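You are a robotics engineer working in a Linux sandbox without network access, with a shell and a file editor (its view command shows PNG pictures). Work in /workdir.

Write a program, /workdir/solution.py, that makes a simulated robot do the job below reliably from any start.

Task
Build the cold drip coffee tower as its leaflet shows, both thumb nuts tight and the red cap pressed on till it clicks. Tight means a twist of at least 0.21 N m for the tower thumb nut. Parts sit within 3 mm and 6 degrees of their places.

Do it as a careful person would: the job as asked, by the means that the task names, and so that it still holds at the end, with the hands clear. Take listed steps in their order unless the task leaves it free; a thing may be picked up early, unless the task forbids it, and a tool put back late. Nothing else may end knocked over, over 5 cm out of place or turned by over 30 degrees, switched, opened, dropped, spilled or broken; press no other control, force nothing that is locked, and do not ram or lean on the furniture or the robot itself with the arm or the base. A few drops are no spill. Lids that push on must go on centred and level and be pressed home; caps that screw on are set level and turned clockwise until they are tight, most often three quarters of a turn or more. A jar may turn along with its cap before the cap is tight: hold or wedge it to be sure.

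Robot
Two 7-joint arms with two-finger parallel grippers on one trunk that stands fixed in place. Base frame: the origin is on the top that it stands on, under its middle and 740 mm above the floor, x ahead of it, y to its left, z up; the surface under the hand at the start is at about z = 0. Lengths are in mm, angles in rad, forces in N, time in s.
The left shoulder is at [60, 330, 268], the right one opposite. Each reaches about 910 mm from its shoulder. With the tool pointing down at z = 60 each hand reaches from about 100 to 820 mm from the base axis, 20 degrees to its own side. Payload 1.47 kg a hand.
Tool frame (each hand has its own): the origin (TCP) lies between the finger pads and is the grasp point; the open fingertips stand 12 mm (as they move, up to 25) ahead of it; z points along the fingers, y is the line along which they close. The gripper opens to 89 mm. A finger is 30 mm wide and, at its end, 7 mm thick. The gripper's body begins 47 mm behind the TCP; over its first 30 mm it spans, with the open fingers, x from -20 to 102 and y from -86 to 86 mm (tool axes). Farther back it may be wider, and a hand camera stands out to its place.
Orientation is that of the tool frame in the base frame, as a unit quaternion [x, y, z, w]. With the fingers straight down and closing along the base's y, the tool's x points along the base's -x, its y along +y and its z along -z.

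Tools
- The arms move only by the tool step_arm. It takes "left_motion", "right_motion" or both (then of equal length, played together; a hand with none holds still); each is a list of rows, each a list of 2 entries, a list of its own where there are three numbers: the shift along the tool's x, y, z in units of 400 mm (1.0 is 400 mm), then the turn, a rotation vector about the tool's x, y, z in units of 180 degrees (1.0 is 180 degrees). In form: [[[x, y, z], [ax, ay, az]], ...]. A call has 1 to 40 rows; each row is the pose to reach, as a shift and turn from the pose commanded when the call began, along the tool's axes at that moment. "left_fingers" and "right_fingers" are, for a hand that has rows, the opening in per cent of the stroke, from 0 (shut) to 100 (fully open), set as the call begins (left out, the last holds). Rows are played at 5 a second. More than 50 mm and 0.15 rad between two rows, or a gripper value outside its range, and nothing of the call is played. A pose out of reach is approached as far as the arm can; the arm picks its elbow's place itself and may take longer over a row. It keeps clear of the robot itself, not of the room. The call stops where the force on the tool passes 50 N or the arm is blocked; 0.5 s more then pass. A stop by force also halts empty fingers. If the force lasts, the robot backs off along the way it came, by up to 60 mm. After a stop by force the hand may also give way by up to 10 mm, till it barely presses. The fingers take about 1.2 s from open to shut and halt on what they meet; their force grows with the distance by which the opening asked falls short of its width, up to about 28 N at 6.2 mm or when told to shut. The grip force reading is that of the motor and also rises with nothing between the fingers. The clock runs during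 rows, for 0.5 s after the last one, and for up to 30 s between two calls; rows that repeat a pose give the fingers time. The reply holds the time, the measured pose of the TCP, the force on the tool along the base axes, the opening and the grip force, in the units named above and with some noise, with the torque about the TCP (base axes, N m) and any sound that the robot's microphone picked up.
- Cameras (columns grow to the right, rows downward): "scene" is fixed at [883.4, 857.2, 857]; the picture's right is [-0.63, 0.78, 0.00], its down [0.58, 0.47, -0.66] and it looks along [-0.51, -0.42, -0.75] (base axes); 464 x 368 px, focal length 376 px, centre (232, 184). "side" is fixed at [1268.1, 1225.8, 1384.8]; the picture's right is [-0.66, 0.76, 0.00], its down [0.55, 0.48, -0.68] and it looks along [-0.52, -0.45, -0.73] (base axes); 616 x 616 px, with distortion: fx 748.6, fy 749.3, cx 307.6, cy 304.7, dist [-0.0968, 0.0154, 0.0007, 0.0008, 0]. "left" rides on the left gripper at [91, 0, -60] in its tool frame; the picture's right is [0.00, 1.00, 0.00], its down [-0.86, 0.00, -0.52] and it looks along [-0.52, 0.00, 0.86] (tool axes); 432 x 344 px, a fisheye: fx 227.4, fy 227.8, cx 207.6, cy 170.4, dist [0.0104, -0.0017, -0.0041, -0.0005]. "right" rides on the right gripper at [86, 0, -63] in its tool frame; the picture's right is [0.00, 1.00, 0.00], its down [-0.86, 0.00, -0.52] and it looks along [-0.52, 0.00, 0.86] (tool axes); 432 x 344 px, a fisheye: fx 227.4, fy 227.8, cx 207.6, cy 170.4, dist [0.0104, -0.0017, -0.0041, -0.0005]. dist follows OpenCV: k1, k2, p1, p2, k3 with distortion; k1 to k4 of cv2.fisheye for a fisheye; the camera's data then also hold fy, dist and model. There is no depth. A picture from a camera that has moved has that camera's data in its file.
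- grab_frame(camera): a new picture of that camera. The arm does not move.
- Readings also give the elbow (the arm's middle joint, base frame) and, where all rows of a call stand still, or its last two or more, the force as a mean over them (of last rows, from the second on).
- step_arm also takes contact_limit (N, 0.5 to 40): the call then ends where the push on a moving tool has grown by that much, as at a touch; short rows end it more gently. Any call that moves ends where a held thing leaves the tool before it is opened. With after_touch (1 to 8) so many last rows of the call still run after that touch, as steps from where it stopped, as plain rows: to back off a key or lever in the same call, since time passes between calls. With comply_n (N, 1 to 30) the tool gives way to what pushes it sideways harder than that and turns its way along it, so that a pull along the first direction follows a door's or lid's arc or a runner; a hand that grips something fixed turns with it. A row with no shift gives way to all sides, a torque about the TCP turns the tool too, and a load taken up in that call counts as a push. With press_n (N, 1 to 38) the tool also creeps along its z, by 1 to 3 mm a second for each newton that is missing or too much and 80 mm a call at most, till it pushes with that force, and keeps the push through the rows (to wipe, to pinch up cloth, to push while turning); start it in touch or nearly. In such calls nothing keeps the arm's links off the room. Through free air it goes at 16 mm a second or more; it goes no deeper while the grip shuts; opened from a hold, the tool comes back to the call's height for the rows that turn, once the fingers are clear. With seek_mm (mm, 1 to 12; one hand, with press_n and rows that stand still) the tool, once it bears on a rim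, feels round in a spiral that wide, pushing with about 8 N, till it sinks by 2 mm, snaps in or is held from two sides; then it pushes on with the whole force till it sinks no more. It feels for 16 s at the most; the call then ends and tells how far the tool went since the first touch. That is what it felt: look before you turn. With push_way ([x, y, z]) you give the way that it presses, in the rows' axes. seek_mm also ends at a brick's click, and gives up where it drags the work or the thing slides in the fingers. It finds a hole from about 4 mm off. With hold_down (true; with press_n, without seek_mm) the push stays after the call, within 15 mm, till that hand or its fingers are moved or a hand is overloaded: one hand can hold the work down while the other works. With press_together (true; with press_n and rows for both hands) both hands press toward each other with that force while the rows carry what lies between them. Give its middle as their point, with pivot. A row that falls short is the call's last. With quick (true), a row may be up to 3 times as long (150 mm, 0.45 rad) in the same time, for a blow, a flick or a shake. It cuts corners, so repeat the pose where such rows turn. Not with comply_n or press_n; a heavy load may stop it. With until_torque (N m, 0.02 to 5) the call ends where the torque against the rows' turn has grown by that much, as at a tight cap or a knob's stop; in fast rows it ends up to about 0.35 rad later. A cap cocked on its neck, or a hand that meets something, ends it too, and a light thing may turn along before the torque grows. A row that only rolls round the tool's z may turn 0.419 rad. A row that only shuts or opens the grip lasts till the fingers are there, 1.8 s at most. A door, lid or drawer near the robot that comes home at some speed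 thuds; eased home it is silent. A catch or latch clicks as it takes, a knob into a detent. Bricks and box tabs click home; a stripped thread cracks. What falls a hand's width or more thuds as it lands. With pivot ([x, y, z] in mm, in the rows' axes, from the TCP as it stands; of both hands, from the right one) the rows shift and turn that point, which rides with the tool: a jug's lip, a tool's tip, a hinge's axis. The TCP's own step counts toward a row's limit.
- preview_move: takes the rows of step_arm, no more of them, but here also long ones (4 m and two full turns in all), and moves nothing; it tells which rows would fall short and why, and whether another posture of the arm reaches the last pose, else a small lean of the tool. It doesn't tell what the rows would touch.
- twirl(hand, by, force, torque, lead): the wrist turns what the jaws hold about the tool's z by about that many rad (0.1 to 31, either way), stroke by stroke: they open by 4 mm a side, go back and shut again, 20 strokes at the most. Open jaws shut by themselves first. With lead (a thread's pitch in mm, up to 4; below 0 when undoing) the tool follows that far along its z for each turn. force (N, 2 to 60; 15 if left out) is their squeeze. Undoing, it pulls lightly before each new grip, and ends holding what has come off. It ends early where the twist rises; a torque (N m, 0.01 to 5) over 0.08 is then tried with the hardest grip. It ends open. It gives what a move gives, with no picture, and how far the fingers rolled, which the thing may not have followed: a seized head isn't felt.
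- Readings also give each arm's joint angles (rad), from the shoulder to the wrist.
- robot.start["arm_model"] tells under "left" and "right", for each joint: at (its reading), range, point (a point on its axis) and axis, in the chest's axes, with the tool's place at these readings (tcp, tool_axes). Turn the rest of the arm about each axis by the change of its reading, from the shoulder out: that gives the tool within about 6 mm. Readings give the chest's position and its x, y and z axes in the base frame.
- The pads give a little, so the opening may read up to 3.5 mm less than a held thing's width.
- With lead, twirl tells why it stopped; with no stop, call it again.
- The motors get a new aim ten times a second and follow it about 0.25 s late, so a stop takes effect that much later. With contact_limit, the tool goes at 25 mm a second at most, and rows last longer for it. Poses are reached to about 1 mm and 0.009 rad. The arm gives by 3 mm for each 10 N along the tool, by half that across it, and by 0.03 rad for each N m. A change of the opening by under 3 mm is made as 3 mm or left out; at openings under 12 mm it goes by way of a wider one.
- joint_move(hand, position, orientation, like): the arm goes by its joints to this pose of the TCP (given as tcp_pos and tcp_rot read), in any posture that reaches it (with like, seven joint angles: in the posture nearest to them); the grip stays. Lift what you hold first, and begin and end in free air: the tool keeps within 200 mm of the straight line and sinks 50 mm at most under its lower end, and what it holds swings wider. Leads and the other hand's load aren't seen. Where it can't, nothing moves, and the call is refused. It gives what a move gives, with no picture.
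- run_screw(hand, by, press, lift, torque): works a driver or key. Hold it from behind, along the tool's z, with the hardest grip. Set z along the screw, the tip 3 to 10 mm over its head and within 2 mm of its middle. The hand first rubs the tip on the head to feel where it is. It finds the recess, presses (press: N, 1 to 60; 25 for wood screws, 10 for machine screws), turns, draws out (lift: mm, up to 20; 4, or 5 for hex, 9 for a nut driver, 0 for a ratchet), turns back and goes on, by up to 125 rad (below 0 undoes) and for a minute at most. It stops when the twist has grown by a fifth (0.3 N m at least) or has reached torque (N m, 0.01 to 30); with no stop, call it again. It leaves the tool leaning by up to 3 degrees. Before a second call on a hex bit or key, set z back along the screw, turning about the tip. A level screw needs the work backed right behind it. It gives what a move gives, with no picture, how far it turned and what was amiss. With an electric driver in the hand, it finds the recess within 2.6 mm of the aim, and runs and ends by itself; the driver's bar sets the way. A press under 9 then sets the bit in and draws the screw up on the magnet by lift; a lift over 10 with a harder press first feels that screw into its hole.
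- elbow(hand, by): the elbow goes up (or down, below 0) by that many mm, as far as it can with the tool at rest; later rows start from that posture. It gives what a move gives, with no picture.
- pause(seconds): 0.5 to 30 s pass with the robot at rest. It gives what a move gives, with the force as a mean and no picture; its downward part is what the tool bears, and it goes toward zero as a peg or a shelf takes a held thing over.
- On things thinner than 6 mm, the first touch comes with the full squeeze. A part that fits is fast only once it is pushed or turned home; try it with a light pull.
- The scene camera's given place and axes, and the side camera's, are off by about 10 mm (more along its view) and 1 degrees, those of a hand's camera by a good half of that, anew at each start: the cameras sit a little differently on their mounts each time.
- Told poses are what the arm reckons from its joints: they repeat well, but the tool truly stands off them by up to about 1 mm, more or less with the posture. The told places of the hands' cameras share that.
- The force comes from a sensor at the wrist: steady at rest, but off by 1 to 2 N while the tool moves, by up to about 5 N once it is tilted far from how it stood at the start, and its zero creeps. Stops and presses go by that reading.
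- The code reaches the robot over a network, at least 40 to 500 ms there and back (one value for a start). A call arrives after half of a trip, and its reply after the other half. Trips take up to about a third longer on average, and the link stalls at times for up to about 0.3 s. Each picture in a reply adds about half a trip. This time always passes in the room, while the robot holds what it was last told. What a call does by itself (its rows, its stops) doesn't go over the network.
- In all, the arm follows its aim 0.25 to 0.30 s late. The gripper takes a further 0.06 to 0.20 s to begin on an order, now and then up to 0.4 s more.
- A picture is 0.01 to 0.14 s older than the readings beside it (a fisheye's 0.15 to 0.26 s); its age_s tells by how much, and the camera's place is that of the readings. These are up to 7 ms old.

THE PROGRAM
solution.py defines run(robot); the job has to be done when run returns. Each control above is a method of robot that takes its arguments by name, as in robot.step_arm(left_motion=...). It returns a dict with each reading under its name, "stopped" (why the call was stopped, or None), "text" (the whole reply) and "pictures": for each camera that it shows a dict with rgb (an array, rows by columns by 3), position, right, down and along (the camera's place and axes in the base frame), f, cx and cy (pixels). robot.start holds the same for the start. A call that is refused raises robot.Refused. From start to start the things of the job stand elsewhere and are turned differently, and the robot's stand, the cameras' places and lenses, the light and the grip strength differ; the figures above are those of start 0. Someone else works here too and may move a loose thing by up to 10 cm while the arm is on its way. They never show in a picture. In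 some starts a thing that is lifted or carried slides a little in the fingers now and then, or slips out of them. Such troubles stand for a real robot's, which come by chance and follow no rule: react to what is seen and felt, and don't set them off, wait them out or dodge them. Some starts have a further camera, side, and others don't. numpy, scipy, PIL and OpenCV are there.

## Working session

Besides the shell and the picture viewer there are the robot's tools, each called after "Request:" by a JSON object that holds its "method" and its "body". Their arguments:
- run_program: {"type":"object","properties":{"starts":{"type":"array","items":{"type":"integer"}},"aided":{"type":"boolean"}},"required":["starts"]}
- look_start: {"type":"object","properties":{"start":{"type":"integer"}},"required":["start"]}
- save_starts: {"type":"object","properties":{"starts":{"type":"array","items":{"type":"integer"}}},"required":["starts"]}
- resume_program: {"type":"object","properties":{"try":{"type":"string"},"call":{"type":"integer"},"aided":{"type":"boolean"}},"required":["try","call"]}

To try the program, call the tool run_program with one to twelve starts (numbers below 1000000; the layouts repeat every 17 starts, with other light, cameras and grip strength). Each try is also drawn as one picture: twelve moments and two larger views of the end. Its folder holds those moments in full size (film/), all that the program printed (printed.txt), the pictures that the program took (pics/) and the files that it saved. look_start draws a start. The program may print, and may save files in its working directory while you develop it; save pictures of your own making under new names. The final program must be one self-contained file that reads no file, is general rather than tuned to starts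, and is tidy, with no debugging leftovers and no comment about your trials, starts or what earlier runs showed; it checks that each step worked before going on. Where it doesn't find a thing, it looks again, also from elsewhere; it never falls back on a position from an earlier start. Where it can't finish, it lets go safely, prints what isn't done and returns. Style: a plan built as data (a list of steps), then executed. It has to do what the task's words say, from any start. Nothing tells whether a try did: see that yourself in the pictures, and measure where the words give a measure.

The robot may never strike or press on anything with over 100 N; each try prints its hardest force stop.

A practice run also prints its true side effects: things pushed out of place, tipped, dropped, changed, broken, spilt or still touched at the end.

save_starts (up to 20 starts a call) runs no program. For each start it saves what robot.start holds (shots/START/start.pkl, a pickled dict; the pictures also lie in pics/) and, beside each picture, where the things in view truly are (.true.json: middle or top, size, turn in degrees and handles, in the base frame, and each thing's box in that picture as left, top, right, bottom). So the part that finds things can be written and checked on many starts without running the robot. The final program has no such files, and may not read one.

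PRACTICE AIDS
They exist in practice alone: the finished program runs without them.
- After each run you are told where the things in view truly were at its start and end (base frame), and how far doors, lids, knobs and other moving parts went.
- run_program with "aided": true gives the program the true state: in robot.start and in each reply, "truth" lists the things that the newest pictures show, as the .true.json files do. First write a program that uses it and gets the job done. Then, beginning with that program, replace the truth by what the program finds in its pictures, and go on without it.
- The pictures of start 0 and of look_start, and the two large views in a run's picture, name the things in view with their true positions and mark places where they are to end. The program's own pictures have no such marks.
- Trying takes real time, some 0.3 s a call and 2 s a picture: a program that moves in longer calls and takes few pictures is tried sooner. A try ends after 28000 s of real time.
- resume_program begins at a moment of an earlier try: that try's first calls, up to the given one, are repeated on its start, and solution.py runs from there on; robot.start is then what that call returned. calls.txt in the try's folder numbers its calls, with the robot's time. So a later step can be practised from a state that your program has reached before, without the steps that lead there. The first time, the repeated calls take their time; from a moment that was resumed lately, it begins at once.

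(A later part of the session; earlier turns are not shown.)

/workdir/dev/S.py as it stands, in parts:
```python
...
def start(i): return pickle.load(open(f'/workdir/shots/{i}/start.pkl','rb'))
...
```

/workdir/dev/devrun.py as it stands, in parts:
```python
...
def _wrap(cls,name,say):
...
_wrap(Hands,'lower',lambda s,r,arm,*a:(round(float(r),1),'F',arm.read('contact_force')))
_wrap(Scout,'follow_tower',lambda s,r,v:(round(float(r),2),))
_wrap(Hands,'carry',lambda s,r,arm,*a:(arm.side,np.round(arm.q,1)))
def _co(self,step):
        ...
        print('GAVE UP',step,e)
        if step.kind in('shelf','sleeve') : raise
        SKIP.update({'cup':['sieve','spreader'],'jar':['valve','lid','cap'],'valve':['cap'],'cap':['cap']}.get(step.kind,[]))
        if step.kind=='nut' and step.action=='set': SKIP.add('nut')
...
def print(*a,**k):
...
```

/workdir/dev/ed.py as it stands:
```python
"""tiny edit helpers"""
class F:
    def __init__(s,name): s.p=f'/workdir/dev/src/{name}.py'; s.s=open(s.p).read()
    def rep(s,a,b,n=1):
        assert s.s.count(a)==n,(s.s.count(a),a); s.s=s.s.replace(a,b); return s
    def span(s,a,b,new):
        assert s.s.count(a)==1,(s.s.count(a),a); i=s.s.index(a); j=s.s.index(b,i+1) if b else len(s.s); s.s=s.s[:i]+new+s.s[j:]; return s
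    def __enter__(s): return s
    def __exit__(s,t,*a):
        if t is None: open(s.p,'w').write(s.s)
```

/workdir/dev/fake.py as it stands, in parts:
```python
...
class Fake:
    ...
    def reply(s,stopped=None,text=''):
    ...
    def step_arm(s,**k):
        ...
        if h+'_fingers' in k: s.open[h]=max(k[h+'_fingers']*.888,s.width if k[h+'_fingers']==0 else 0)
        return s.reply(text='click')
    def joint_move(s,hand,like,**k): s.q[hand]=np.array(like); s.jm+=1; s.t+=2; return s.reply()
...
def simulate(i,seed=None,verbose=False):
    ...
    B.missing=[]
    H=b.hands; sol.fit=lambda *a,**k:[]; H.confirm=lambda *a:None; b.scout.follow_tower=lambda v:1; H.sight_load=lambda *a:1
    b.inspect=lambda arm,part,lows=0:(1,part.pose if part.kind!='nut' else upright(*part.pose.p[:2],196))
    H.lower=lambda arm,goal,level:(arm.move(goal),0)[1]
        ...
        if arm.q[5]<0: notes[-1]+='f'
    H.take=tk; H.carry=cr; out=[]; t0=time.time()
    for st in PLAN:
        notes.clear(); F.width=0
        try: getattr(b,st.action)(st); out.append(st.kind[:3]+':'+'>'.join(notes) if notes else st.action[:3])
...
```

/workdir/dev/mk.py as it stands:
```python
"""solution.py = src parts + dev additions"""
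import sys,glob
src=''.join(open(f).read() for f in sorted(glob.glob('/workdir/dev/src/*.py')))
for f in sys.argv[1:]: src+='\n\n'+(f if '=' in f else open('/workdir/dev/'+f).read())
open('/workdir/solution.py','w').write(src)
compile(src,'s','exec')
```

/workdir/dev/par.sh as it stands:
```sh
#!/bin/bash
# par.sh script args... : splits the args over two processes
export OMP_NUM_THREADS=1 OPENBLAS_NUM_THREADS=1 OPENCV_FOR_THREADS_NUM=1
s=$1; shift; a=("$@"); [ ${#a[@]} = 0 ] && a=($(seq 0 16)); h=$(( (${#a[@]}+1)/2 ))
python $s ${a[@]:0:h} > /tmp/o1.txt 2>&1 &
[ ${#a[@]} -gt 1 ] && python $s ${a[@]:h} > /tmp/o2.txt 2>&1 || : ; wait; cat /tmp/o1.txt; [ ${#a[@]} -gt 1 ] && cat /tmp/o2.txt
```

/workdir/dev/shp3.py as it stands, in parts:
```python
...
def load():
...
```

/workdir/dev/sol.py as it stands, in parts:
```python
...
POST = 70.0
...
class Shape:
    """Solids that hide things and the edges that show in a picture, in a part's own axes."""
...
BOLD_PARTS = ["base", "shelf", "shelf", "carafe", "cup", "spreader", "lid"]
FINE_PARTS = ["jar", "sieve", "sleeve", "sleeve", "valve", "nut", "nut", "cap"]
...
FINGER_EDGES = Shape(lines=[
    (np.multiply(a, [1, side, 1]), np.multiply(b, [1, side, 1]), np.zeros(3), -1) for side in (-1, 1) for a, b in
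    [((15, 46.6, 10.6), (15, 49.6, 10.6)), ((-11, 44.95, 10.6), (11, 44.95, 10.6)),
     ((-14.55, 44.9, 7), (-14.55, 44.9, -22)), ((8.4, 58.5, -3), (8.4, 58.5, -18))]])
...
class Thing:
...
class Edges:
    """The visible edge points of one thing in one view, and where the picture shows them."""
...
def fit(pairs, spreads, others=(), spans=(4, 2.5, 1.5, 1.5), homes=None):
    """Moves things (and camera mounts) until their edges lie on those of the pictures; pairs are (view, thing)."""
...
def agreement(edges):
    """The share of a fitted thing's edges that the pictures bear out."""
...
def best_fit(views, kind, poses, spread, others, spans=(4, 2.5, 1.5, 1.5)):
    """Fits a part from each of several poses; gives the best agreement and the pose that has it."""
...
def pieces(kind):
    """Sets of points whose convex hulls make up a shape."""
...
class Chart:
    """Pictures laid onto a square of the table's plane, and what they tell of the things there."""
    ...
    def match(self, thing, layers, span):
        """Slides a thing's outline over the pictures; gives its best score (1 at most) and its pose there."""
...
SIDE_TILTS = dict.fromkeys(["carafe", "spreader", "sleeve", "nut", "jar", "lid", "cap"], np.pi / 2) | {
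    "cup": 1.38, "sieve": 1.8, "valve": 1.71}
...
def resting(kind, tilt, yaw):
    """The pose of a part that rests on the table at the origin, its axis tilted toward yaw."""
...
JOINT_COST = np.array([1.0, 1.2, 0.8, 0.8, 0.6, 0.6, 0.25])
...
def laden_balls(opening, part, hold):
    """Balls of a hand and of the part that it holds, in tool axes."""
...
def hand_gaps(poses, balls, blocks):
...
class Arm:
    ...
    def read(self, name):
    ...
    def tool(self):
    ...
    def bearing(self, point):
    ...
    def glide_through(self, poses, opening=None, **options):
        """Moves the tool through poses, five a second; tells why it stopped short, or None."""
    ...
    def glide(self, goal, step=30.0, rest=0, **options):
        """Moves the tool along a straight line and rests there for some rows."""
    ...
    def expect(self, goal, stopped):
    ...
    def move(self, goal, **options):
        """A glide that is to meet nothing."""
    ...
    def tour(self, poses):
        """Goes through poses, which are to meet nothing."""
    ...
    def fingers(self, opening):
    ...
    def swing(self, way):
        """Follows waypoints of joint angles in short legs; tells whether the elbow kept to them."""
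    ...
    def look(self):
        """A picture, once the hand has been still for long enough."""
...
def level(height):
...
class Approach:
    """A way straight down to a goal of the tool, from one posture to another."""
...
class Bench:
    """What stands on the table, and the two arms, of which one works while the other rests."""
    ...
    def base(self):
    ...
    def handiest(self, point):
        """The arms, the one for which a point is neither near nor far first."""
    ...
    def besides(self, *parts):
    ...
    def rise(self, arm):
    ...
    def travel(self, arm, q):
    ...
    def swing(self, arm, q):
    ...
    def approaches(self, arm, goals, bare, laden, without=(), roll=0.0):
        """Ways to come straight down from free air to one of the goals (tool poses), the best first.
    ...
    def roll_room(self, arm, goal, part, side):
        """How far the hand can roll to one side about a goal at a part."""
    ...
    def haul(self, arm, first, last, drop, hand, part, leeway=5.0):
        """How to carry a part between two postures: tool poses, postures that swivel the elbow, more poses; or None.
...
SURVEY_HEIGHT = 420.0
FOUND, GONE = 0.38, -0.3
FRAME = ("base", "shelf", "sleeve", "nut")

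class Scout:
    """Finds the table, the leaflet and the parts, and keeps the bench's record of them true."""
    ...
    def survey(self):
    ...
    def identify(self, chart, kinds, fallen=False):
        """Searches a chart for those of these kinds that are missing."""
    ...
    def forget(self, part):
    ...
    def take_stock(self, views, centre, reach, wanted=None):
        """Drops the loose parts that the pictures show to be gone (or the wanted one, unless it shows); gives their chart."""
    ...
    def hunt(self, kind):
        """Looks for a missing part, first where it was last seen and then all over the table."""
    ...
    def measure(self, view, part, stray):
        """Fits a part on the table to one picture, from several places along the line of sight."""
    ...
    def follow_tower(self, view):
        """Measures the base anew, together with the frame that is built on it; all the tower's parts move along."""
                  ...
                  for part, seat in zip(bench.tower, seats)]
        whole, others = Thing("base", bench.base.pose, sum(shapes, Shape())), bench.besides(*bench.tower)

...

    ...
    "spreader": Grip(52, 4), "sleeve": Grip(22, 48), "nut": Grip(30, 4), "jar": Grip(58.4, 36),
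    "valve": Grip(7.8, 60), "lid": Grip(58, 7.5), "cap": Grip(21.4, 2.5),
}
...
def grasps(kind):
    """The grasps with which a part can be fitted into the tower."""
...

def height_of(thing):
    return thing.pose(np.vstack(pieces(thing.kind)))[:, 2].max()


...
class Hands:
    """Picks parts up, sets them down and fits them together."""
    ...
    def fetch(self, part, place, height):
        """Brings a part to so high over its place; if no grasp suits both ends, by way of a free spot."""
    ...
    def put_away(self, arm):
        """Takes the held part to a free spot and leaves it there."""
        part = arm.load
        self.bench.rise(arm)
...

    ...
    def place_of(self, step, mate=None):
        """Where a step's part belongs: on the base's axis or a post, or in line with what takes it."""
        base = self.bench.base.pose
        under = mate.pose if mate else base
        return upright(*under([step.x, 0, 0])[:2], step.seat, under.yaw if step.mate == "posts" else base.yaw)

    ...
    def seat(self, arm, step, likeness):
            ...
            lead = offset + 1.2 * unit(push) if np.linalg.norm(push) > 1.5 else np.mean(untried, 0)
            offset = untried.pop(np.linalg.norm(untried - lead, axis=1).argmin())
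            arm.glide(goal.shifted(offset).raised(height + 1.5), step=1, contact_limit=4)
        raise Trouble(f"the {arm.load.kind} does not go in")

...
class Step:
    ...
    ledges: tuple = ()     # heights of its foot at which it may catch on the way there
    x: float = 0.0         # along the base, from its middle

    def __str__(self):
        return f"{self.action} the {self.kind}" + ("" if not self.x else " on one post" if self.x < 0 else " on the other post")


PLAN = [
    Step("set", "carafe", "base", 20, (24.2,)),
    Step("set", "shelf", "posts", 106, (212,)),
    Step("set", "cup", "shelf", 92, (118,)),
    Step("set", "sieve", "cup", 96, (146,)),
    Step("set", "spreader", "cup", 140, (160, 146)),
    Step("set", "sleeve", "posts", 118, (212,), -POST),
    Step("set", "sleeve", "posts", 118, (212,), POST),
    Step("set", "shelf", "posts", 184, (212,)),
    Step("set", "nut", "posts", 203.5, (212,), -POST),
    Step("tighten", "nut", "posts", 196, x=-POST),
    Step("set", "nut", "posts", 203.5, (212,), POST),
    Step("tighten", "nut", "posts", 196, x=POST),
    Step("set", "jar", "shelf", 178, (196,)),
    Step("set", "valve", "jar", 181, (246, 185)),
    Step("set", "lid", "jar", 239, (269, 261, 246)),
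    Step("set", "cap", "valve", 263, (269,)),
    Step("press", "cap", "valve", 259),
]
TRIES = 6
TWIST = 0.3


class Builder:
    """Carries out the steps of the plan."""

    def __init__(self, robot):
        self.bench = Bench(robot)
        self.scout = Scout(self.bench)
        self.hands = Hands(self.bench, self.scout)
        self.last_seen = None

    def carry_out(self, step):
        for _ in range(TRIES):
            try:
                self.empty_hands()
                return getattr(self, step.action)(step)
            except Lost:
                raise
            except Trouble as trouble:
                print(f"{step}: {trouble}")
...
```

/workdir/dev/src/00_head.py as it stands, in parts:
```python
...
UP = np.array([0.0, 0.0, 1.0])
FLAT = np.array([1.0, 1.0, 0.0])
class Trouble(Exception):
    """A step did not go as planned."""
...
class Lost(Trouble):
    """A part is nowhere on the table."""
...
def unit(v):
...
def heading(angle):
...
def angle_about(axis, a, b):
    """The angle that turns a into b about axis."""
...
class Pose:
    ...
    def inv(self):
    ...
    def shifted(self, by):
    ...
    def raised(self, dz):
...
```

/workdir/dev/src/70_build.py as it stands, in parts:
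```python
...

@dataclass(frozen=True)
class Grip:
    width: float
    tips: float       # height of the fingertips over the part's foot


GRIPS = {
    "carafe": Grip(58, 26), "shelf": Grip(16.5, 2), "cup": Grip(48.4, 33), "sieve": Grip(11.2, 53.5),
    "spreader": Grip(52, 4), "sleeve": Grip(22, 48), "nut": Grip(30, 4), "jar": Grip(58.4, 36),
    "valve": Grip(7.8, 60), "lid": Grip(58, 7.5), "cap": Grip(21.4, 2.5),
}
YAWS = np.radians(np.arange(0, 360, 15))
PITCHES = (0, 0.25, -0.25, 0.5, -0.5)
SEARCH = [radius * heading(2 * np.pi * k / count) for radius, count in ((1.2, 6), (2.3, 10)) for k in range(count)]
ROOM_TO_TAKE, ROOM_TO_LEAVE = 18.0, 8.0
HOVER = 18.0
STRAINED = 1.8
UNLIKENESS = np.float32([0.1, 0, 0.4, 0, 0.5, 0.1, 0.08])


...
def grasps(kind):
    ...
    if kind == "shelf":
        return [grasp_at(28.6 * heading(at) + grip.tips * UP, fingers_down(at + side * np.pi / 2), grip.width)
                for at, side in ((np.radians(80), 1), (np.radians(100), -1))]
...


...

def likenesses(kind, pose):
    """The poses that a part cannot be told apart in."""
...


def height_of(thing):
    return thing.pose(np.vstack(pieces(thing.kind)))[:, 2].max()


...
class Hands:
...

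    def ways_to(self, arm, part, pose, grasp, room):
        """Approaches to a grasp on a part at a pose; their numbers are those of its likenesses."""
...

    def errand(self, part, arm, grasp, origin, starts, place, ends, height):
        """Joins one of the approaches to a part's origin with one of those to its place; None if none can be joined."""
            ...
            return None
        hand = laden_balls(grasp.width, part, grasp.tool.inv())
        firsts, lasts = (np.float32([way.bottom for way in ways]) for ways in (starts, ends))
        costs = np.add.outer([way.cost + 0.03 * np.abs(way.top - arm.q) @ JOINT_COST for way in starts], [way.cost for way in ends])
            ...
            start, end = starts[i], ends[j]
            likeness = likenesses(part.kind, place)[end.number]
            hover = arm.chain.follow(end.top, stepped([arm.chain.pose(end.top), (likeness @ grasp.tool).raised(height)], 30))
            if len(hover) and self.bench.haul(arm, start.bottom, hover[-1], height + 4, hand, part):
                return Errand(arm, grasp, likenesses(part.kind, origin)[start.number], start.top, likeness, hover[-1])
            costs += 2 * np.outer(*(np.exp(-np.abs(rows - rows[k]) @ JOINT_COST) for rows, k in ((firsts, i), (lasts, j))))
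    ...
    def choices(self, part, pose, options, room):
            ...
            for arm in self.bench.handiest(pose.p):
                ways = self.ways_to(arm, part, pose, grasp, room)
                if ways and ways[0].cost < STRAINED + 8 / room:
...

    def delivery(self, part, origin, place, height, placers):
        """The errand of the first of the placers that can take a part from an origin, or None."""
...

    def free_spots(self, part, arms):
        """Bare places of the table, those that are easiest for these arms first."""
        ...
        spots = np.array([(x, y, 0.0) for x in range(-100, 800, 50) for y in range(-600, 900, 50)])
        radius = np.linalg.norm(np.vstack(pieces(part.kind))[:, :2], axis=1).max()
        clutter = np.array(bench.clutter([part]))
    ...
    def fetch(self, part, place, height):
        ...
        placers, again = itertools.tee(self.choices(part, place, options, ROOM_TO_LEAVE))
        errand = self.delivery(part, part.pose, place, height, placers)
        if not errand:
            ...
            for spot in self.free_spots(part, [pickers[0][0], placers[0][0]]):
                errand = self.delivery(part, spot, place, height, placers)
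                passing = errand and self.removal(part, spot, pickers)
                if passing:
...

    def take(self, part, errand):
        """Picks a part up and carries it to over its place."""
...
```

```bash
cd /workdir/dev; python - <<'E'
from ed import F
with F('60_scout') as f:
    f.span('        whole, others = Thing("base"',None,'''        before, others = bench.base.pose, bench.besides(*bench.tower)

        def fitted(pose):
            whole = Thing("base", upright(*pose.p[:2], 0, pose.yaw), sum(shapes, Shape()))
            edges = fit([(view, whole)], {whole: np.array([3, 3, 0.5, 0, 0, 0.03])}, others, (6, 4, 2.5, 1.5, 1.5))
            return agreement(edges), whole.pose

        score, pose = fitted(before)
        if score < BORNE_OUT:
            chart = Chart([view], before.p, 280, 3)
            layers = chart.layers("base")
            matches = [chart.match(Thing("base", before @ upright(0, 0, 0, yaw)), layers, 120) for yaw in np.arange(-5, 6) / 10]
            score, pose = fitted(max(matches, key=lambda match: match[0])[1])
        if score >= BORNE_OUT:
            for part, seat in zip(bench.tower, seats):
                part.pose = pose @ seat
        if np.linalg.norm(bench.base.pose.p - before.p) > 15:
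            raise Trouble("the tower has moved")
''')
    f.rep("FOUND, GONE = 0.38, -0.3\n","FOUND, GONE = 0.38, -0.3    # scores of a thing's outline on a chart\nBORNE_OUT = 0.28            # agreement of a thing's edges with a picture\n")
with F('70_build') as f:
    f.span('@dataclass(frozen=True)\nclass Grip:','YAWS =','''@dataclass(frozen=True)
class Grip:
    width: float
    height: float     # over the part's foot: of the fingertips if it stands, of the pads if it lies on its side


GRIPS = {
    "carafe": Grip(58, 26), "shelf": Grip(16.5, 2), "cup": Grip(48.4, 33), "sieve": Grip(11.2, 51.5),
    "spreader": Grip(52, 2), "sleeve": Grip(22, 48), "nut": Grip(30, 2), "jar": Grip(58.4, 36),
    "valve": Grip(7.8, 60), "lid": Grip(58, 6), "cap": Grip(21.4, 2.5),
}
SIDE_GRIPS = {
    "carafe": Grip(58, 34), "cup": Grip(48.4, 53), "sieve": Grip(8, 33), "spreader": Grip(52, 20), "sleeve": Grip(15.6, 38),
    "nut": Grip(30, 20), "jar": Grip(58.4, 45), "valve": Grip(7.8, 37), "lid": Grip(58, 21), "cap": Grip(21.4, 16),
}
''')
    f.rep("((1.2, 6), (2.3, 10))","((1.2, 6), (2.3, 10), (3.4, 14))")
    f.s=f.s.replace("grip.tips","grip.height")
    f.span('def likenesses(','def height_of','''def side_grasps(part, leans):
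    """Grasps across a fallen part that lean toward its top by these angles, with the camera on either side."""
    grip = SIDE_GRIPS[part.kind]
    point = part.pose(grip.height * UP) if part.pose.tilt < HEADLONG else part.pose.p * FLAT + 7 * UP
    toward = angle_about(UP, heading(np.pi / 2), part.pose.R[:, 1])
    found = []
    for lean in leans:
        back, across = (np.sin(angle) * heading(toward) + np.cos(angle) * UP for angle in (lean, lean - np.pi / 2))
        corner = point - (back + across) * min((point[2] - 2) / (back + across)[2], 10)
        found += [Grasp(part.pose.inv() @ grasp_at(corner + 15 * across, axes, grip.width).tool, grip.width)
                  for axes in (fingers_down(toward + np.pi, lean), fingers_down(toward, -lean))]
    return found


def likenesses(kind, pose):
    """The poses that a part cannot be told apart in, as far as a grasp on it stays level."""
    yaws = (0, np.pi) if kind == "shelf" else YAWS if abs(pose.R[2, 2]) > 0.8 else (0,)
    return [pose @ upright(0, 0, 0, yaw) for yaw in yaws]


''')
    f.rep("STRAINED = 1.8\n","STRAINED = 1.8\nHEADLONG = 2.5\n")
    f.span('    def ways_to(','    def errand(','''    def ways_to(self, arm, part, poses, grasp, room):
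        """Approaches to a grasp on a part at any of these poses."""
        opening = grasp.opening(room)
        return self.bench.approaches(arm, [pose @ grasp.tool for pose in poses], hand_balls(opening),
                                     laden_balls(opening, part, grasp.tool.inv()), [part])

''')
    f.rep("def errand(self, part, arm, grasp, origin, starts, place, ends, height):","def errand(self, part, arm, grasp, starts, ends, height):")
    f.rep('''        hand = laden_balls(grasp.width, part, grasp.tool.inv())
''','''        hold = grasp.tool.inv()
        hand = laden_balls(grasp.width, part, hold)
''')
    f.rep('''            likeness = likenesses(part.kind, place)[end.number]
''','')
    f.rep("(likeness @ grasp.tool).raised(height)","end.goal.raised(height)")
    f.rep("likenesses(part.kind, origin)[start.number], start.top, likeness, hover[-1])","start.goal @ hold, start.top, end.goal @ hold, hover[-1])")
    f.rep("ways = self.ways_to(arm, part, pose, grasp, room)","ways = self.ways_to(arm, part, likenesses(part.kind, pose), grasp, room)")
    f.span('    def delivery(','    def free_spots','''    def delivery(self, part, origin, height, placers):
        """The errand of the first of the placers that can take a part from an origin, or None."""
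        origins = likenesses(part.kind, origin)
        errands = (self.errand(part, arm, grasp, self.ways_to(arm, part, origins, grasp, ROOM_TO_TAKE), ends, height)
                   for arm, grasp, ends in placers)
        return next(filter(None, errands), None)

    def removal(self, part, places, pickers):
        """The errand of the first of the pickers that can take a part to one of these poses on the table, or None."""
        for arm, grasp, starts in pickers:
            lift = max(2 - hand_gaps([places[0] @ grasp.tool], finger_balls(grasp.width), level(0))[0], 0)
            ends = self.ways_to(arm, part, [place.raised(lift) for place in places], grasp, ROOM_TO_LEAVE)
            errand = lift < 10 and self.errand(part, arm, grasp, starts, ends, HOVER)
            if errand:
                return errand
        return None

''')
    f.rep("radius = np.linalg.norm(np.vstack(pieces(part.kind))[:, :2], axis=1).max()","radius = np.ptp(np.vstack(pieces(part.kind)), axis=0).max() / 2")
    f.rep("self.delivery(part, part.pose, place, height, placers)","self.delivery(part, part.pose, height, placers)")
    f.rep("self.delivery(part, spot, place, height, placers)","self.delivery(part, spot, height, placers)")
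    f.rep("self.removal(part, spot, pickers)","self.removal(part, likenesses(part.kind, spot), pickers)")
    f.span('    def take(',None,'''    def stand_up(self, part):
        """Gives a fallen part a quarter turn toward upright, or else lays it down where and how that is easier."""
        side = SIDE_TILTS[part.kind]
        tilts = (side, np.pi) if part.pose.tilt > HEADLONG else (0, side)
        for tilt, leans in zip(tilts, ((0.8, 1.0, 0.6), (0, 0.35, -0.35))):
            pickers = list(itertools.islice(self.choices(part, part.pose, side_grasps(part, leans), ROOM_TO_TAKE), 6))
            for spot in self.free_spots(part, [pickers[0][0]])[:6] if pickers else []:
                yaws = pickers[0][0].bearing(spot.p) + np.pi + np.arange(-2, 3) * 0.4 if tilt == tilts[1] else YAWS
                errand = self.removal(part, [spot @ resting(part.kind, tilt, yaw) for yaw in yaws], pickers)
                if errand:
                    self.take(part, errand)
                    self.set_down(errand.arm, errand.place)
                    return
        raise Trouble(f"no arm can stand the {part.kind} up")

    def take(self, part, errand):
        """Picks a part up and carries it to over its place."""
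        arm, grasp = errand.arm, errand.grasp
        part.pose = errand.origin
        self.bench.travel(arm, errand.above)
        arm.fingers(grasp.opening(ROOM_TO_TAKE))
        try:
            self.close_in(arm, part, grasp)
        except Trouble:
            self.scout.forget(part)
            raise
        self.scout.measure(arm.look(), part, 3)
        arm.grip(part)
        arm.move(arm.aim.raised(20), step=8)
        self.carry(arm, errand.place, errand.hover)

    def close_in(self, arm, part, grasp):
        self.confirm(arm, part)
        tips = (part.pose @ grasp.tool)(fingertip(grasp.width) * UP)
        arm.move((part.pose @ grasp.tool).raised(max(height_of(part) - tips[2], 0) + 18), step=20, rest=2)
        self.confirm(arm, part)
        arm.move(part.pose @ grasp.tool, step=5, contact_limit=8)
        arm.fingers(0)
        if abs(arm.opening + 0.8 - grasp.width) > 3:
            raise Trouble(f"the fingers shut to {arm.opening:.0f} mm on the {part.kind}")

    def confirm(self, arm, part):
        """Makes sure from above that a part is where it was, and measures it."""
        view, before = arm.look(), part.pose
        chart = self.scout.take_stock([view], part.pose.p, 200, part)
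        if part not in self.bench.loose:
            raise Trouble(f"the {part.kind} is not where it was")
        self.scout.identify(chart, BOLD_PARTS + FINE_PARTS)
        self.scout.measure(view, part, 10)
        if np.linalg.norm(part.pose.p - before.p) > 12:
            raise Trouble(f"the {part.kind} has moved")

    def carry(self, arm, place, last):
        drop = (arm.chain.pose(last) @ arm.hold).p[2] - place.p[2] + 4
        hauls = (self.bench.haul(arm, arm.q, last, drop, arm.hand(), arm.load, leeway) for leeway in (5, 12))
        before, swivel, after = next(filter(None, hauls), ([], [], []))
        arm.tour(before)
        if not before or not arm.swing(swivel):
            arm.shunned.append(last)
            raise Trouble(f"there is no free way for the {arm.load.kind}")
        arm.tour(after)

    def set_down(self, arm, spot):
        """Sets the held part on the table right under it."""
        part = arm.load
        self.sight_load(arm, arm.look())
        goal = spot @ arm.hold.inv()
        arm.glide(goal.raised(-min(hand_gaps([goal], finger_balls(arm.opening), level(0))[0] - 1, 5)), step=1.5, contact_limit=4)
        self.let_go(arm)
        part.pose = spot.raised(-spot.p[2] * (spot.tilt < 0.1))

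    def put_away(self, arm):
        """Takes the held part to a free spot and leaves it there, the same way up as it is held."""
        part, hand = arm.load, Grasp(arm.hold.inv(), arm.opening)
        self.bench.rise(arm)
        tilt = part.pose.tilt * (part.pose.tilt > 0.5)
        for spot in self.free_spots(part, [arm]):
            places = [spot @ resting(part.kind, tilt, yaw) for yaw in YAWS]
            errand = self.removal(part, places, [(arm, hand, [Approach(0, arm.aim, arm.q, arm.q)])])
            if errand:
                self.carry(arm, errand.place, errand.hover)
                return self.set_down(arm, errand.place)
        raise Trouble(f"there is no room to put the {part.kind} down")

    def let_go(self, arm):
        arm.load = None
        arm.fingers(min(arm.opening + 1 + ROOM_TO_LEAVE, WIDEST))
        arm.move(arm.aim.raised(25), step=10, rest=2)

    def sight_load(self, arm, view):
        """Measures how the held part sits in the fingers, where it may have slid."""
        part, others, held = arm.load, self.bench.besides(arm.load), arm.tool @ arm.hold
        spread = np.array([0.8, 0.8, 1.5, 0.02, 0.02, 0.03 * (part.kind == "shelf")])
        firm, part.pose = best_fit([view], part.kind, [held], spread * [1, 1, 0.07, 1, 1, 1], others)
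        slides = [held.raised(-by) for by in (2.5, 5, 7.5, 10)]
        if firm < BORNE_OUT:
            slides += [held.shifted(by * arm.tool.R[:, 0]) for by in (-6, -3, 3, 6)]
        score, pose = best_fit([view], part.kind, slides, spread, others)
        if score > firm + 0.05:
            part.pose = pose
        arm.hold = arm.tool.inv() @ part.pose
        return max(firm, score)

    def place_of(self, step):
        return self.bench.base.pose @ upright(step.x, 0, step.seat)

    def sight(self, arm, step):
        """Measures the held part and what is to take it in one picture, so that the camera's errors cancel.

        Gives the place to aim at: in line with the mate, and as near the base's axis as the play allows.
        """
        bench, view = self.bench, arm.look()
        self.scout.follow_tower(view)
        self.sight_load(arm, view)
        if step.mate == "base":
            return self.place_of(step)
        built = [part for part in bench.tower if part.kind in ("base", step.mate)][-1]
        spread = np.array([1, 1, 0.2, 0, 0, 0.005 * (step.mate == "posts")])
        _, mate = best_fit([view], step.mate, [built.pose], spread, bench.besides(built), (2.5, 1.5, 1.5))
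        place = upright(*mate([step.x, 0, 0])[:2], step.seat, mate.yaw)
        off = (self.place_of(step).p - place.p) * FLAT
        return place.shifted(unit(off) * min(np.linalg.norm(off), step.play))

    def seat(self, arm, step, likeness):
        """Lowers the held part into its place, feeling round for the way in wherever it comes to rest too high."""
        twist = upright(0, 0, 0, likeness.yaw - self.bench.base.pose.yaw)
        ledges = np.subtract(step.ledges, step.seat)
        arm.move((self.sight(arm, step) @ twist @ arm.hold.inv()).raised(ledges[0] + 4), step=3, rest=2)
        place = self.sight(arm, step) @ twist
        arm.move((place @ arm.hold.inv()).raised(ledges[0] + 2), step=3)
        untried, offset, rim = list(SEARCH), np.zeros(3), ledges[0]
        for probe in range(2 * len(SEARCH)):
            goal = (place @ arm.hold.inv()).shifted(offset)
            height = self.lower(arm, goal, ledges)
            if height < min(0.45 * ledges[-1], 8):
                return
            push = arm.read("contact_force") * FLAT
            if height < rim - 5.5:
                untried, rim = [offset + each for each in SEARCH], height
            arm.glide(goal.raised(height + 1.5), step=2)
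            if probe % 8 == 2:
                self.sight_load(arm, arm.look())
            elif untried:
                lead = offset + 1.2 * unit(push) if np.linalg.norm(push) > 1.5 else np.mean(untried, 0)
                ring = [k for k, each in enumerate(untried) if k < 6 or np.linalg.norm(push) > 1.5]
                offset = untried.pop(min(ring, key=lambda k: np.linalg.norm(untried[k] - lead)))
            else:
                break
            aside = (place @ arm.hold.inv()).shifted(offset)
            arm.glide(aside.raised(arm.aim.p[2] - aside.p[2]), step=1, contact_limit=4)
        raise Trouble(f"the {arm.load.kind} does not go in")

    def lower(self, arm, goal, ledges):
        """Goes down toward the goal till something is met, slowly where that may be; gives the height left."""
        slow = [(ledge + 4, ledge - 5) for ledge in ledges] + [(7, -3)]
        heights = [arm.aim.p[2] - goal.p[2]]
        while heights[-1] > -3:
            heights.append(heights[-1] - (1.4 if any(high + 3 > heights[-1] > low for high, low in slow) else 4))
        for first in range(1, len(heights), 38):
            if arm.glide_through([goal.raised(height) for height in heights[first:first + 38]], contact_limit=4):
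                break
        return arm.tool.p[2] - goal.p[2]


''')
E
cat src/70_build.py | sed -n '/def seat/,/def lower/p' >/dev/null
```

```text
(no output)
```

```bash
cd /workdir/dev; python - <<'E'
from ed import F
with F('70_build') as f:
    f.rep('"lid": Grip(58, 6)','"lid": Grip(58, 7.5)')
    f.rep('''                ring = [k for k, each in enumerate(untried) if k < 6 or np.linalg.norm(push) > 1.5]
                offset = untried.pop(min(ring, key=lambda k: np.linalg.norm(untried[k] - lead)))
''','''                offset = untried.pop(np.linalg.norm(untried - lead, axis=1).argmin())
''')
    f.rep('''        return self.bench.base.pose @ upright(step.x, 0, step.seat)
''','''        base = self.bench.base.pose
        return upright(*base([step.x, 0, 0])[:2], step.seat, base.yaw)
''')
    f.rep("part.pose = spot.raised(-spot.p[2] * (spot.tilt < 0.1))","part.pose = upright(*spot.p[:2], 0, spot.yaw)")
    f.rep('''                    self.set_down(errand.arm, errand.place)
                    return
''','''                    self.set_down(errand.arm, errand.place)
                    return self.scout.forget(part)
''')
    f.rep('''        """Takes the held part to a free spot and leaves it there, the same way up as it is held."""
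''','''        """Takes the held part to a free spot and leaves it there."""
''')
with F('80_plan') as f:
    f.rep('''    x: float = 0.0         # along the base, from its middle
''','''    x: float = 0.0         # along the base, from its middle
    play: float = 0.0      # how far it can safely be set off its mate's middle
''')
    f.span('PLAN = [',None,'''PLAN = [
    Step("set", "carafe", "base", 20, (24.2,)),
    Step("set", "shelf", "posts", 106, (212,)),
    Step("set", "cup", "shelf", 92, (118,), play=0.6),
    Step("set", "sieve", "cup", 96, (146,), play=0.5),
    Step("set", "spreader", "cup", 140, (160, 146), play=0.6),
    Step("set", "sleeve", "posts", 118, (212,), -POST),
    Step("set", "sleeve", "posts", 118, (212,), POST),
    Step("set", "shelf", "posts", 184, (212,)),
    Step("set", "nut", "posts", 203.5, (212,), -POST),
    Step("tighten", "nut", "posts", 196, x=-POST),
    Step("set", "nut", "posts", 203.5, (212,), POST),
    Step("tighten", "nut", "posts", 196, x=POST),
    Step("set", "jar", "shelf", 178, (196,), play=0.6),
    Step("set", "valve", "jar", 182, (246, 185.5), play=0.4),
    Step("set", "lid", "jar", 240, (269, 261, 246), play=0.5),
    Step("set", "cap", "valve", 263, (269,)),
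    Step("press", "cap", "valve", 262),
]
TRIES = 8
LEAD = 1.25 / (2 * np.pi)    # of the posts' thread, in mm a radian
TWIST = 0.28
HARDEST_PUSH = 43.0


class Builder:
    """Carries out the steps of the plan."""

    def __init__(self, robot):
        self.bench = Bench(robot)
        self.scout = Scout(self.bench)
        self.hands = Hands(self.bench, self.scout)

    def carry_out(self, step):
        for _ in range(TRIES):
            try:
                self.empty_hands()
                return getattr(self, step.action)(step)
            except Lost:
                raise
            except Trouble as trouble:
                print(f"{step}: {trouble}")
        raise Trouble(f"gave up after {TRIES} tries")

    def find(self, kind):
        """The part of a kind that is nearest to the base; one that has fallen over is stood up first."""
        bench = self.bench
        for _ in range(5):
            for wanted in ("base", kind):
                if wanted in bench.missing:
                    self.scout.hunt(wanted)
            parts = [part for part in bench.loose if part.kind == kind]
            if not parts or not bench.tower:
                raise Lost(f"the {kind if bench.tower else 'base'} is nowhere to be seen")
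            part = min(parts, key=lambda part: (part.pose.tilt < 0.5, np.linalg.norm(part.pose.p - bench.base.pose.p)))
            if part.pose.tilt < 0.5:
                return part
            self.hands.stand_up(part)
        raise Trouble(f"the {kind} does not stay upright")

    def set(self, step):
        bench, hands, part = self.bench, self.hands, self.find(step.kind)
        errand = hands.fetch(part, hands.place_of(step), step.ledges[0] - step.seat + HOVER)
        arm, bench.link.heard = errand.arm, ""
        try:
            hands.seat(arm, step, errand.place)
        except Slip as slip:
            print(f"{step}: {slip}")
        hands.let_go(arm)
        part.pose = hands.place_of(step)
        if self.inspect(arm, part)[0] < BORNE_OUT:
            arm.move(arm.aim.raised(30), rest=2)
            if self.inspect(arm, part)[0] < BORNE_OUT:
                self.scout.forget(part)
                raise Trouble(f"the {part.kind} is not to be seen in its place")
        bench.loose.remove(part)
        bench.tower.append(part)

    def inspect(self, arm, part, rises=(0,)):
        """Measures a part of the tower, which may stand higher than thought by any of these; gives agreement and pose."""
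        view = arm.look()
        self.scout.follow_tower(view)
        spread = np.array([1, 1, 1.5, 0, 0, 0.01 * (part.kind == "shelf")])
        return best_fit([view], part.kind, [part.pose.raised(rise) for rise in rises], spread, self.bench.besides(part))

    def built(self, step):
        place = self.hands.place_of(step).p
        return min((part for part in self.bench.tower if part.kind == step.kind), key=lambda part: np.linalg.norm(part.pose.p - place))

    def go_over(self, part, grasp, opening, roll=0.0):
        """Brings the first arm that can get at a part of the tower to just over it."""
        bench, bare = self.bench, hand_balls(opening)
        goals = [pose @ grasp.tool for pose in likenesses(part.kind, part.pose)]
        for arm in bench.handiest(part.pose.p):
            ways = bench.approaches(arm, goals, bare, bare, [part], roll)
            if ways:
                way = min(ways, key=lambda way: way.cost + 0.1 * np.abs(way.top - arm.q) @ JOINT_COST)
                bench.travel(arm, way.top)
                arm.fingers(opening)
                arm.move(way.goal.raised(22), step=20, rest=2)
                return arm
        raise Trouble(f"no arm can get at the {part.kind}")

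    def tighten(self, step):
        """Runs a nut down its thread, looking at it between rounds of strokes, till it takes the twist."""
        nut, grasp = self.built(step), grasps("nut")[0]
        opening = grasp.opening(10)
        arm, tight = self.go_over(nut, grasp, opening, roll=0.8), False
        for _ in range(6):
            score, seen = self.inspect(arm, nut, step.seat - nut.pose.p[2] + np.arange(4) * 2.5)
            if score < BORNE_OUT:
                raise Trouble("the nut is not to be seen on its post")
            left = np.clip(seen.p[2] - step.seat, 0, 7.5)
            nut.pose = self.hands.place_of(step).raised(left)
            if tight and left < 2.5:
                return
            middle = Pose(upright(*seen.p[:2], step.seat + 3)(grasp.tool.p), fingers_down(arm.aim.yaw))
            arm.move(middle, step=4, contact_limit=6)
            tight = self.hands.screw(arm, nut, middle, left / LEAD)
            arm.move(middle.raised(24), opening=opening, step=8, rest=2)
        raise Trouble("the nut does not get tight")

    def press(self, step):
        """Pushes on the cap with the shut fingers, a little harder each time and straight down, till it clicks."""
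        link, cap = self.bench.link, self.built(step)
        if link.clicked:
            return
        top = grasp_at(14.9 * UP, fingers_down(0), 0)
        arm = self.go_over(cap, top, 0)
        score, seen = self.inspect(arm, cap, (-3, 0, 3))
        if score < BORNE_OUT:
            raise Trouble("the cap is not to be seen on the valve")
        goal = Pose(seen(top.tool.p), arm.aim.R)
        arm.move(goal.raised(5), step=10, rest=2)
        idle = arm.read("contact_force")[2]
        arm.glide(goal.raised(-6), step=1, contact_limit=4)
        aims, touch = [arm.aim], arm.tool.p
        while not link.clicked and len(aims) < 16 and arm.read("contact_force")[2] - idle < HARDEST_PUSH:
            aims.append(aims[-1].shifted(0.8 * (touch - arm.tool.p) * FLAT - 1.3 * UP))
            if arm.glide(aims[-1], rest=1):
                break
            arm.aim = aims[-1]
        arm.glide_through([aim for aim in aims[::-1] if aim.p[2] >= arm.aim.p[2]] + [aims[0].raised(2)])
        arm.move(goal.raised(25), step=10, rest=2)
        if not link.clicked:
            raise Trouble("the cap did not click")

    def empty_hands(self):
        """Sets down what a hand still holds."""
        for arm in self.bench.arms:
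            if arm.load and not arm.holding:
                self.scout.forget(arm.load)
                arm.load = None
            elif arm.load:
                self.hands.put_away(arm)
            elif arm.read("gripper_force") > 10 and arm.opening > 3:
                self.hands.let_go(arm)

    def withdraw(self):
        """Leaves both hands empty and clear of the work."""
        for move in (self.empty_hands, self.hands.unload, *(functools.partial(self.bench.make_way, arm) for arm in self.bench.arms)):
            try:
                move()
            except Trouble as trouble:
                print(f"While clearing the hands: {trouble}")


def run(robot):
    builder, left = Builder(robot), list(PLAN)
    try:
        builder.scout.survey()
        while left:
            builder.carry_out(left[0])
            left.pop(0)
    except Trouble as trouble:
        print(f"Stopped: {trouble}.")
    builder.withdraw()
    print("Not done: " + "; ".join(map(str, left)) if left else "The tower is built.")
''')
with F('70_build') as f:
    f.rep('''    def let_go(self, arm):''','''    def unload(self):
        """As a last resort, lowers what a hand holds onto whatever is under it."""
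        for arm in self.bench.arms:
            if arm.load:
                arm.glide(arm.aim.raised(-arm.load.pose.p[2] - 2), step=3, contact_limit=4)
                self.let_go(arm)

    def let_go(self, arm):''')
    f.rep('''        arm.load = None
        arm.fingers(min(arm.opening + 1 + ROOM_TO_LEAVE, WIDEST))
''','''        arm.load = None
        if arm.opening > 3:
            arm.fingers(min(arm.opening + 1 + ROOM_TO_LEAVE, WIDEST))
''')
    f.s=f.s.rstrip('\n')+'''

    def screw(self, arm, nut, middle, way):
        """Turns a nut on stroke by stroke, briskly till near the end of its way; tells whether it has taken the twist."""
        back, forth = (self.bench.roll_room(arm, middle, nut, side) for side in (-1, 1))
        stroke, opening, turned = back + forth, arm.opening, 0.0
        if stroke < 0.7:
            arm.shunned.append(arm.q)
            raise Trouble("the wrist has no room to turn")
        start = middle @ upright(0, 0, 0, -back)
        while turned < way + 12:
            rows = rolled(arm.aim, angle_about(middle.R[:, 2], arm.aim.R[:, 0], middle.R[:, 0]) - back, 0.4)
            arm.expect(start, arm.glide_through([arm.aim] * 2 + [Pose(middle.p, row.R) for row in rows], opening))
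            arm.glide(start, opening=0, rest=2)
            if abs(arm.opening + 0.8 - GRIPS["nut"].width) > 3:
                raise Trouble(f"the fingers shut to {arm.opening:.0f} mm on the nut")
            idle = arm.read("moment")[2]
            stopped = arm.glide_through(rolled(start, stroke, 0.4 if turned + stroke < way - 6 else 0.1, LEAD), until_torque=TWIST)
            if arm.read("moment")[2] - idle > 0.23:
                return True
            turned += stroke
        return False


'''
    f.rep('''def height_of(''','''def rolled(pose, angle, step, lead=0.0):
    """Poses that roll the tool about its z in steps, and advance it by lead for each radian."""
    return [pose @ upright(0, 0, lead * part, part) for part in np.linspace(0, angle, int(abs(angle) / step) + 2)[1:]]


def height_of(''')
E
cat > probe_nut.py <<'E'

np.set_printoptions(precision=2, suppress=True, linewidth=200)
PLAN[:]=[s for s in PLAN if s.kind in('shelf','sleeve','nut')][:6]
def screw(self, arm, nut, middle, way):
    back, forth = (self.bench.roll_room(arm, middle, nut, side) for side in (-1, 1))
    stroke, opening, turned = back + forth, arm.opening, 0.0
    print('room',back,forth,'way',way)
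    start = middle @ upright(0, 0, 0, -back)
    while turned < way + 12:
        rows = rolled(arm.aim, angle_about(middle.R[:, 2], arm.aim.R[:, 0], middle.R[:, 0]) - back, 0.4)
        arm.expect(start, arm.glide_through([arm.aim] * 2 + [Pose(middle.p, row.R) for row in rows], opening))
        arm.glide(start, opening=0, rest=2)
        idle = arm.read("moment")[2]; o=arm.opening
        if turned+stroke<way-3.5:
            stopped = arm.glide_through(rolled(start, stroke, 0.4, LEAD), until_torque=TWIST)
            print(round(turned,1),o,idle,arm.read('moment'),arm.read('contact_force'),stopped,arm.q)
        else:
            M=[]
            for p in rolled(start,stroke,0.06,LEAD):
                arm.glide_through([p]); M.append(arm.read('moment')[2]-idle)
                if abs(M[-1])>.04: print('  ',len(M),arm.read('moment'),arm.read('contact_force'),round(angle_about(middle.R[:,2],start.R[:,0],arm.tool.R[:,0]),3))
                if abs(M[-1])>.5 or sum(abs(m)>.1 for m in M)>7: print(round(turned,1),np.array(M)); return True
            print(round(turned,1),np.abs(M).max())
        turned += stroke
    return False
Hands.screw=screw
E
python - <<'E'
s=open('/workdir/dev/devrun.py').read()
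s=s.replace("_wrap(Scout,'follow_tower',lambda s,r,v:(round(float(r),2),))\n","")
s=s.replace("        if step.kind in('shelf','sleeve') : raise\n","        raise\n")
open('/workdir/dev/devrun.py','w').write(s)
E
python mk.py rec.py devrun.py probe_nut.py
```

```text
(no output)
```

Request:
{"method": "run_program", "body": {"starts": [153], "aided": true}}

```text
start 153: the program crashed; ended at 25 s after 14 calls; force stops 0; side effects: none; picture: runs/024_start153/film.png
truly, at the start (base frame, mm): drip tower base middle [332.0, 394.0, 106.0], turned 113.0 degrees; amber carafe middle [526.0, 121.0, 33.0], turned -77.0 degrees; tower shelf middle [122.0, 128.0, 6.0], turned -68.0 degrees; white filter cup middle [356.0, 179.0, 27.0], turned -52.0 degrees; stemmed sieve middle [410.0, 70.0, 32.0], turned 134.0 degrees; black drip spreader middle [474.0, -14.0, 8.0], turned 166.0 degrees; brass post sleeve middle [485.0, 339.0, 33.0], turned -158.0 degrees; brass post sleeve middle [469.0, 421.0, 33.0], turned 81.0 degrees; tower shelf middle [307.0, 728.0, 6.0], turned -123.0 degrees; clear water jar middle [475.0, 244.0, 34.0], turned 179.0 degrees; drip valve middle [487.0, 467.0, 44.0], turned 81.0 degrees; wooden jar lid middle [425.0, 577.0, 8.0], turned -65.0 degrees; tower thumb nut middle [207.0, 318.0, 8.0], turned 106.0 degrees; tower thumb nut middle [554.0, 407.0, 8.0], turned 29.0 degrees; red valve cap middle [453.0, 715.0, 8.0], turned 127.0 degrees; cold drip tower leaflet middle [14.0, 685.0, 133.0], turned 80.0 degrees
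truly, at the end (base frame, mm): drip tower base middle [332.0, 394.0, 106.0], turned 113.0 degrees; amber carafe middle [526.0, 121.0, 33.0], turned -77.0 degrees; tower shelf middle [122.0, 128.0, 6.0], turned -68.0 degrees; white filter cup middle [356.0, 179.0, 27.0], turned -52.0 degrees; stemmed sieve middle [410.0, 70.0, 32.0], turned 134.0 degrees; black drip spreader middle [474.0, -14.0, 8.0], turned 166.0 degrees; brass post sleeve middle [485.0, 339.0, 33.0], turned -158.0 degrees; brass post sleeve middle [469.0, 421.0, 33.0], turned 81.0 degrees; tower shelf middle [307.0, 728.0, 6.0], turned -123.0 degrees; clear water jar middle [475.0, 244.0, 34.0], turned 179.0 degrees; drip valve middle [487.0, 467.0, 44.0], turned 81.0 degrees; wooden jar lid middle [425.0, 577.0, 8.0], turned -65.0 degrees; tower thumb nut middle [207.0, 318.0, 8.0], turned 106.0 degrees; tower thumb nut middle [554.0, 407.0, 8.0], turned 29.0 degrees; red valve cap middle [453.0, 715.0, 8.0], turned 127.0 degrees; cold drip tower leaflet middle [14.0, 685.0, 133.0], turned 80.0 degrees
Traceback (most recent call last):
  File "solution.py", line 2251, in run
    _run(_R[0])
    ~~~~^^^^^^^
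  File "solution.py", line 2164, in run
    builder.scout.survey()
    ~~~~~~~~~~~~~~~~~~~~^^
  File "solution.py", line 1434, in survey
    place_camera(arm.views)
    ~~~~~~~~~~~~^^^^^^^^^^^
  File "solution.py", line 665, in place_camera
    edges = finger_edges(views, 2.5)
  File "solution.py", line 649, in finger_edges
    return Edges(view, Thing("fingers", ORIGIN), points, unit(run[:, ::-1] * [1, -1]), numbers, np.full(len(points), OUTLINE))
                       ~~~~~^^^^^^^^^^^^^^^^^^^
  File "<string>", line 6, in __init__
  File "solution.py", line 468, in __post_init__
    self.shape = self.shape or SHAPES[self.kind]
                               ~~~~~~^^^^^^^^^^^
KeyError: 'fingers'
```

```bash
cd /workdir/dev; python - <<'E'
from ed import F
with F('30_see') as f:
    f.rep('''    return Edges(view, Thing("fingers", ORIGIN), points,''','''    fingers = Thing("fingers", ORIGIN, FINGER_EDGES)
    return Edges(view, fingers, points,''')
s=open('fake.py').read()
s=s.replace("H=b.hands; sol.fit=lambda *a,**k:[]; H.confirm","H=b.hands; sol.fit=lambda *a,**k:[]; b.scout.measure=lambda *a:None; H.confirm")
s=s.replace("b.inspect=lambda arm,part,lows=0:(1,part.pose if part.kind!='nut' else upright(*part.pose.p[:2],196))","b.inspect=lambda arm,part,lows=0:(1,part.pose if part.kind!='nut' or not F.tight else upright(*part.pose.p[:2],196))")
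s=s.replace("        return s.reply(text='click')","""        if 'until_torque' in k: s.strokes+=1; s.tight=s.strokes>3
        r=s.reply(); r['heard']='snap'*(s.open[h]==0); r[h+'_moment']=np.array([0,0,.3*(s.tight and 'until_torque' in k)]); return r""")
s=s.replace("notes.clear(); F.width=0","notes.clear(); F.width=30*(st.action=='tighten'); F.strokes=0; F.tight=False")
s=s.replace("    H.take=tk;","    rr=B.roll_room; B.roll_room=lambda *a:(notes.append(f'{rr(*a):.1f}'),rr(*a))[1]\n    H.take=tk;")
open('fake.py','w').write(s)
E
time ./par.sh fake.py 0 3; cat rp.py | head -30
```

```text
0 None [332. 394.] car:L she:L cup:L sie:L spr:L sle:L sle:Ls3 she:fLs5f nut:fLf nut:1.4>1.4 nut:Ls3 nut:1.4>1.4 jar:L val:L lid:L cap:L pre | sim 612s 306 calls odd 0 cpu 74s
3 None [272. 326.] car:fLf she:fLf cup:Ls5 sie:Ls8 spr:Ls7 sle:Ls4 sle:Ls5 she:Ls5 nut:Ls2 nut:1.4>0.2 nut:Ls9 nut:0.8>1.2 jar:Ls4 val:L+0.2s2 lid:Ls3 cap:Ls5 pre | sim 762s 381 calls odd 0 cpu 73s
"""offline replay of a log through the current program, as long as the calls' names agree"""
from viz import *
class Done(Exception): pass
class Replay:
    class Refused(Exception): pass
    def __init__(s,run,upto=None):
        s.log=load_log(run); s.start=s.log[0][2]; s.n=0; s.upto=upto or len(s.log)-1
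    def __getattr__(s,name):
        def g(**kw):
            if s.n>=s.upto: raise Done()
            s.n+=1; n,k,r=s.log[s.n]
            if n!=name: raise Done(f'diverged at {s.n}: {n} vs {name}')
            if 'refused' in r: raise s.Refused(r['refused'])
            return r
        return g
def replay(run,upto=None):
    R=Replay(run,upto); b=Builder(R)
    try:
        b.scout.survey()
        for st in PLAN: b.carry_out(st)
    except Done as e: print('replay ended',R.n,e)
    except Trouble as e: print('trouble',R.n,e)
    return b,R
real	1m17.087s
user	2m22.089s
sys	0m4.058s
```

```bash
cd /workdir/dev; python mk.py rec.py devrun.py probe_nut.py
```

```text
(no output)
```

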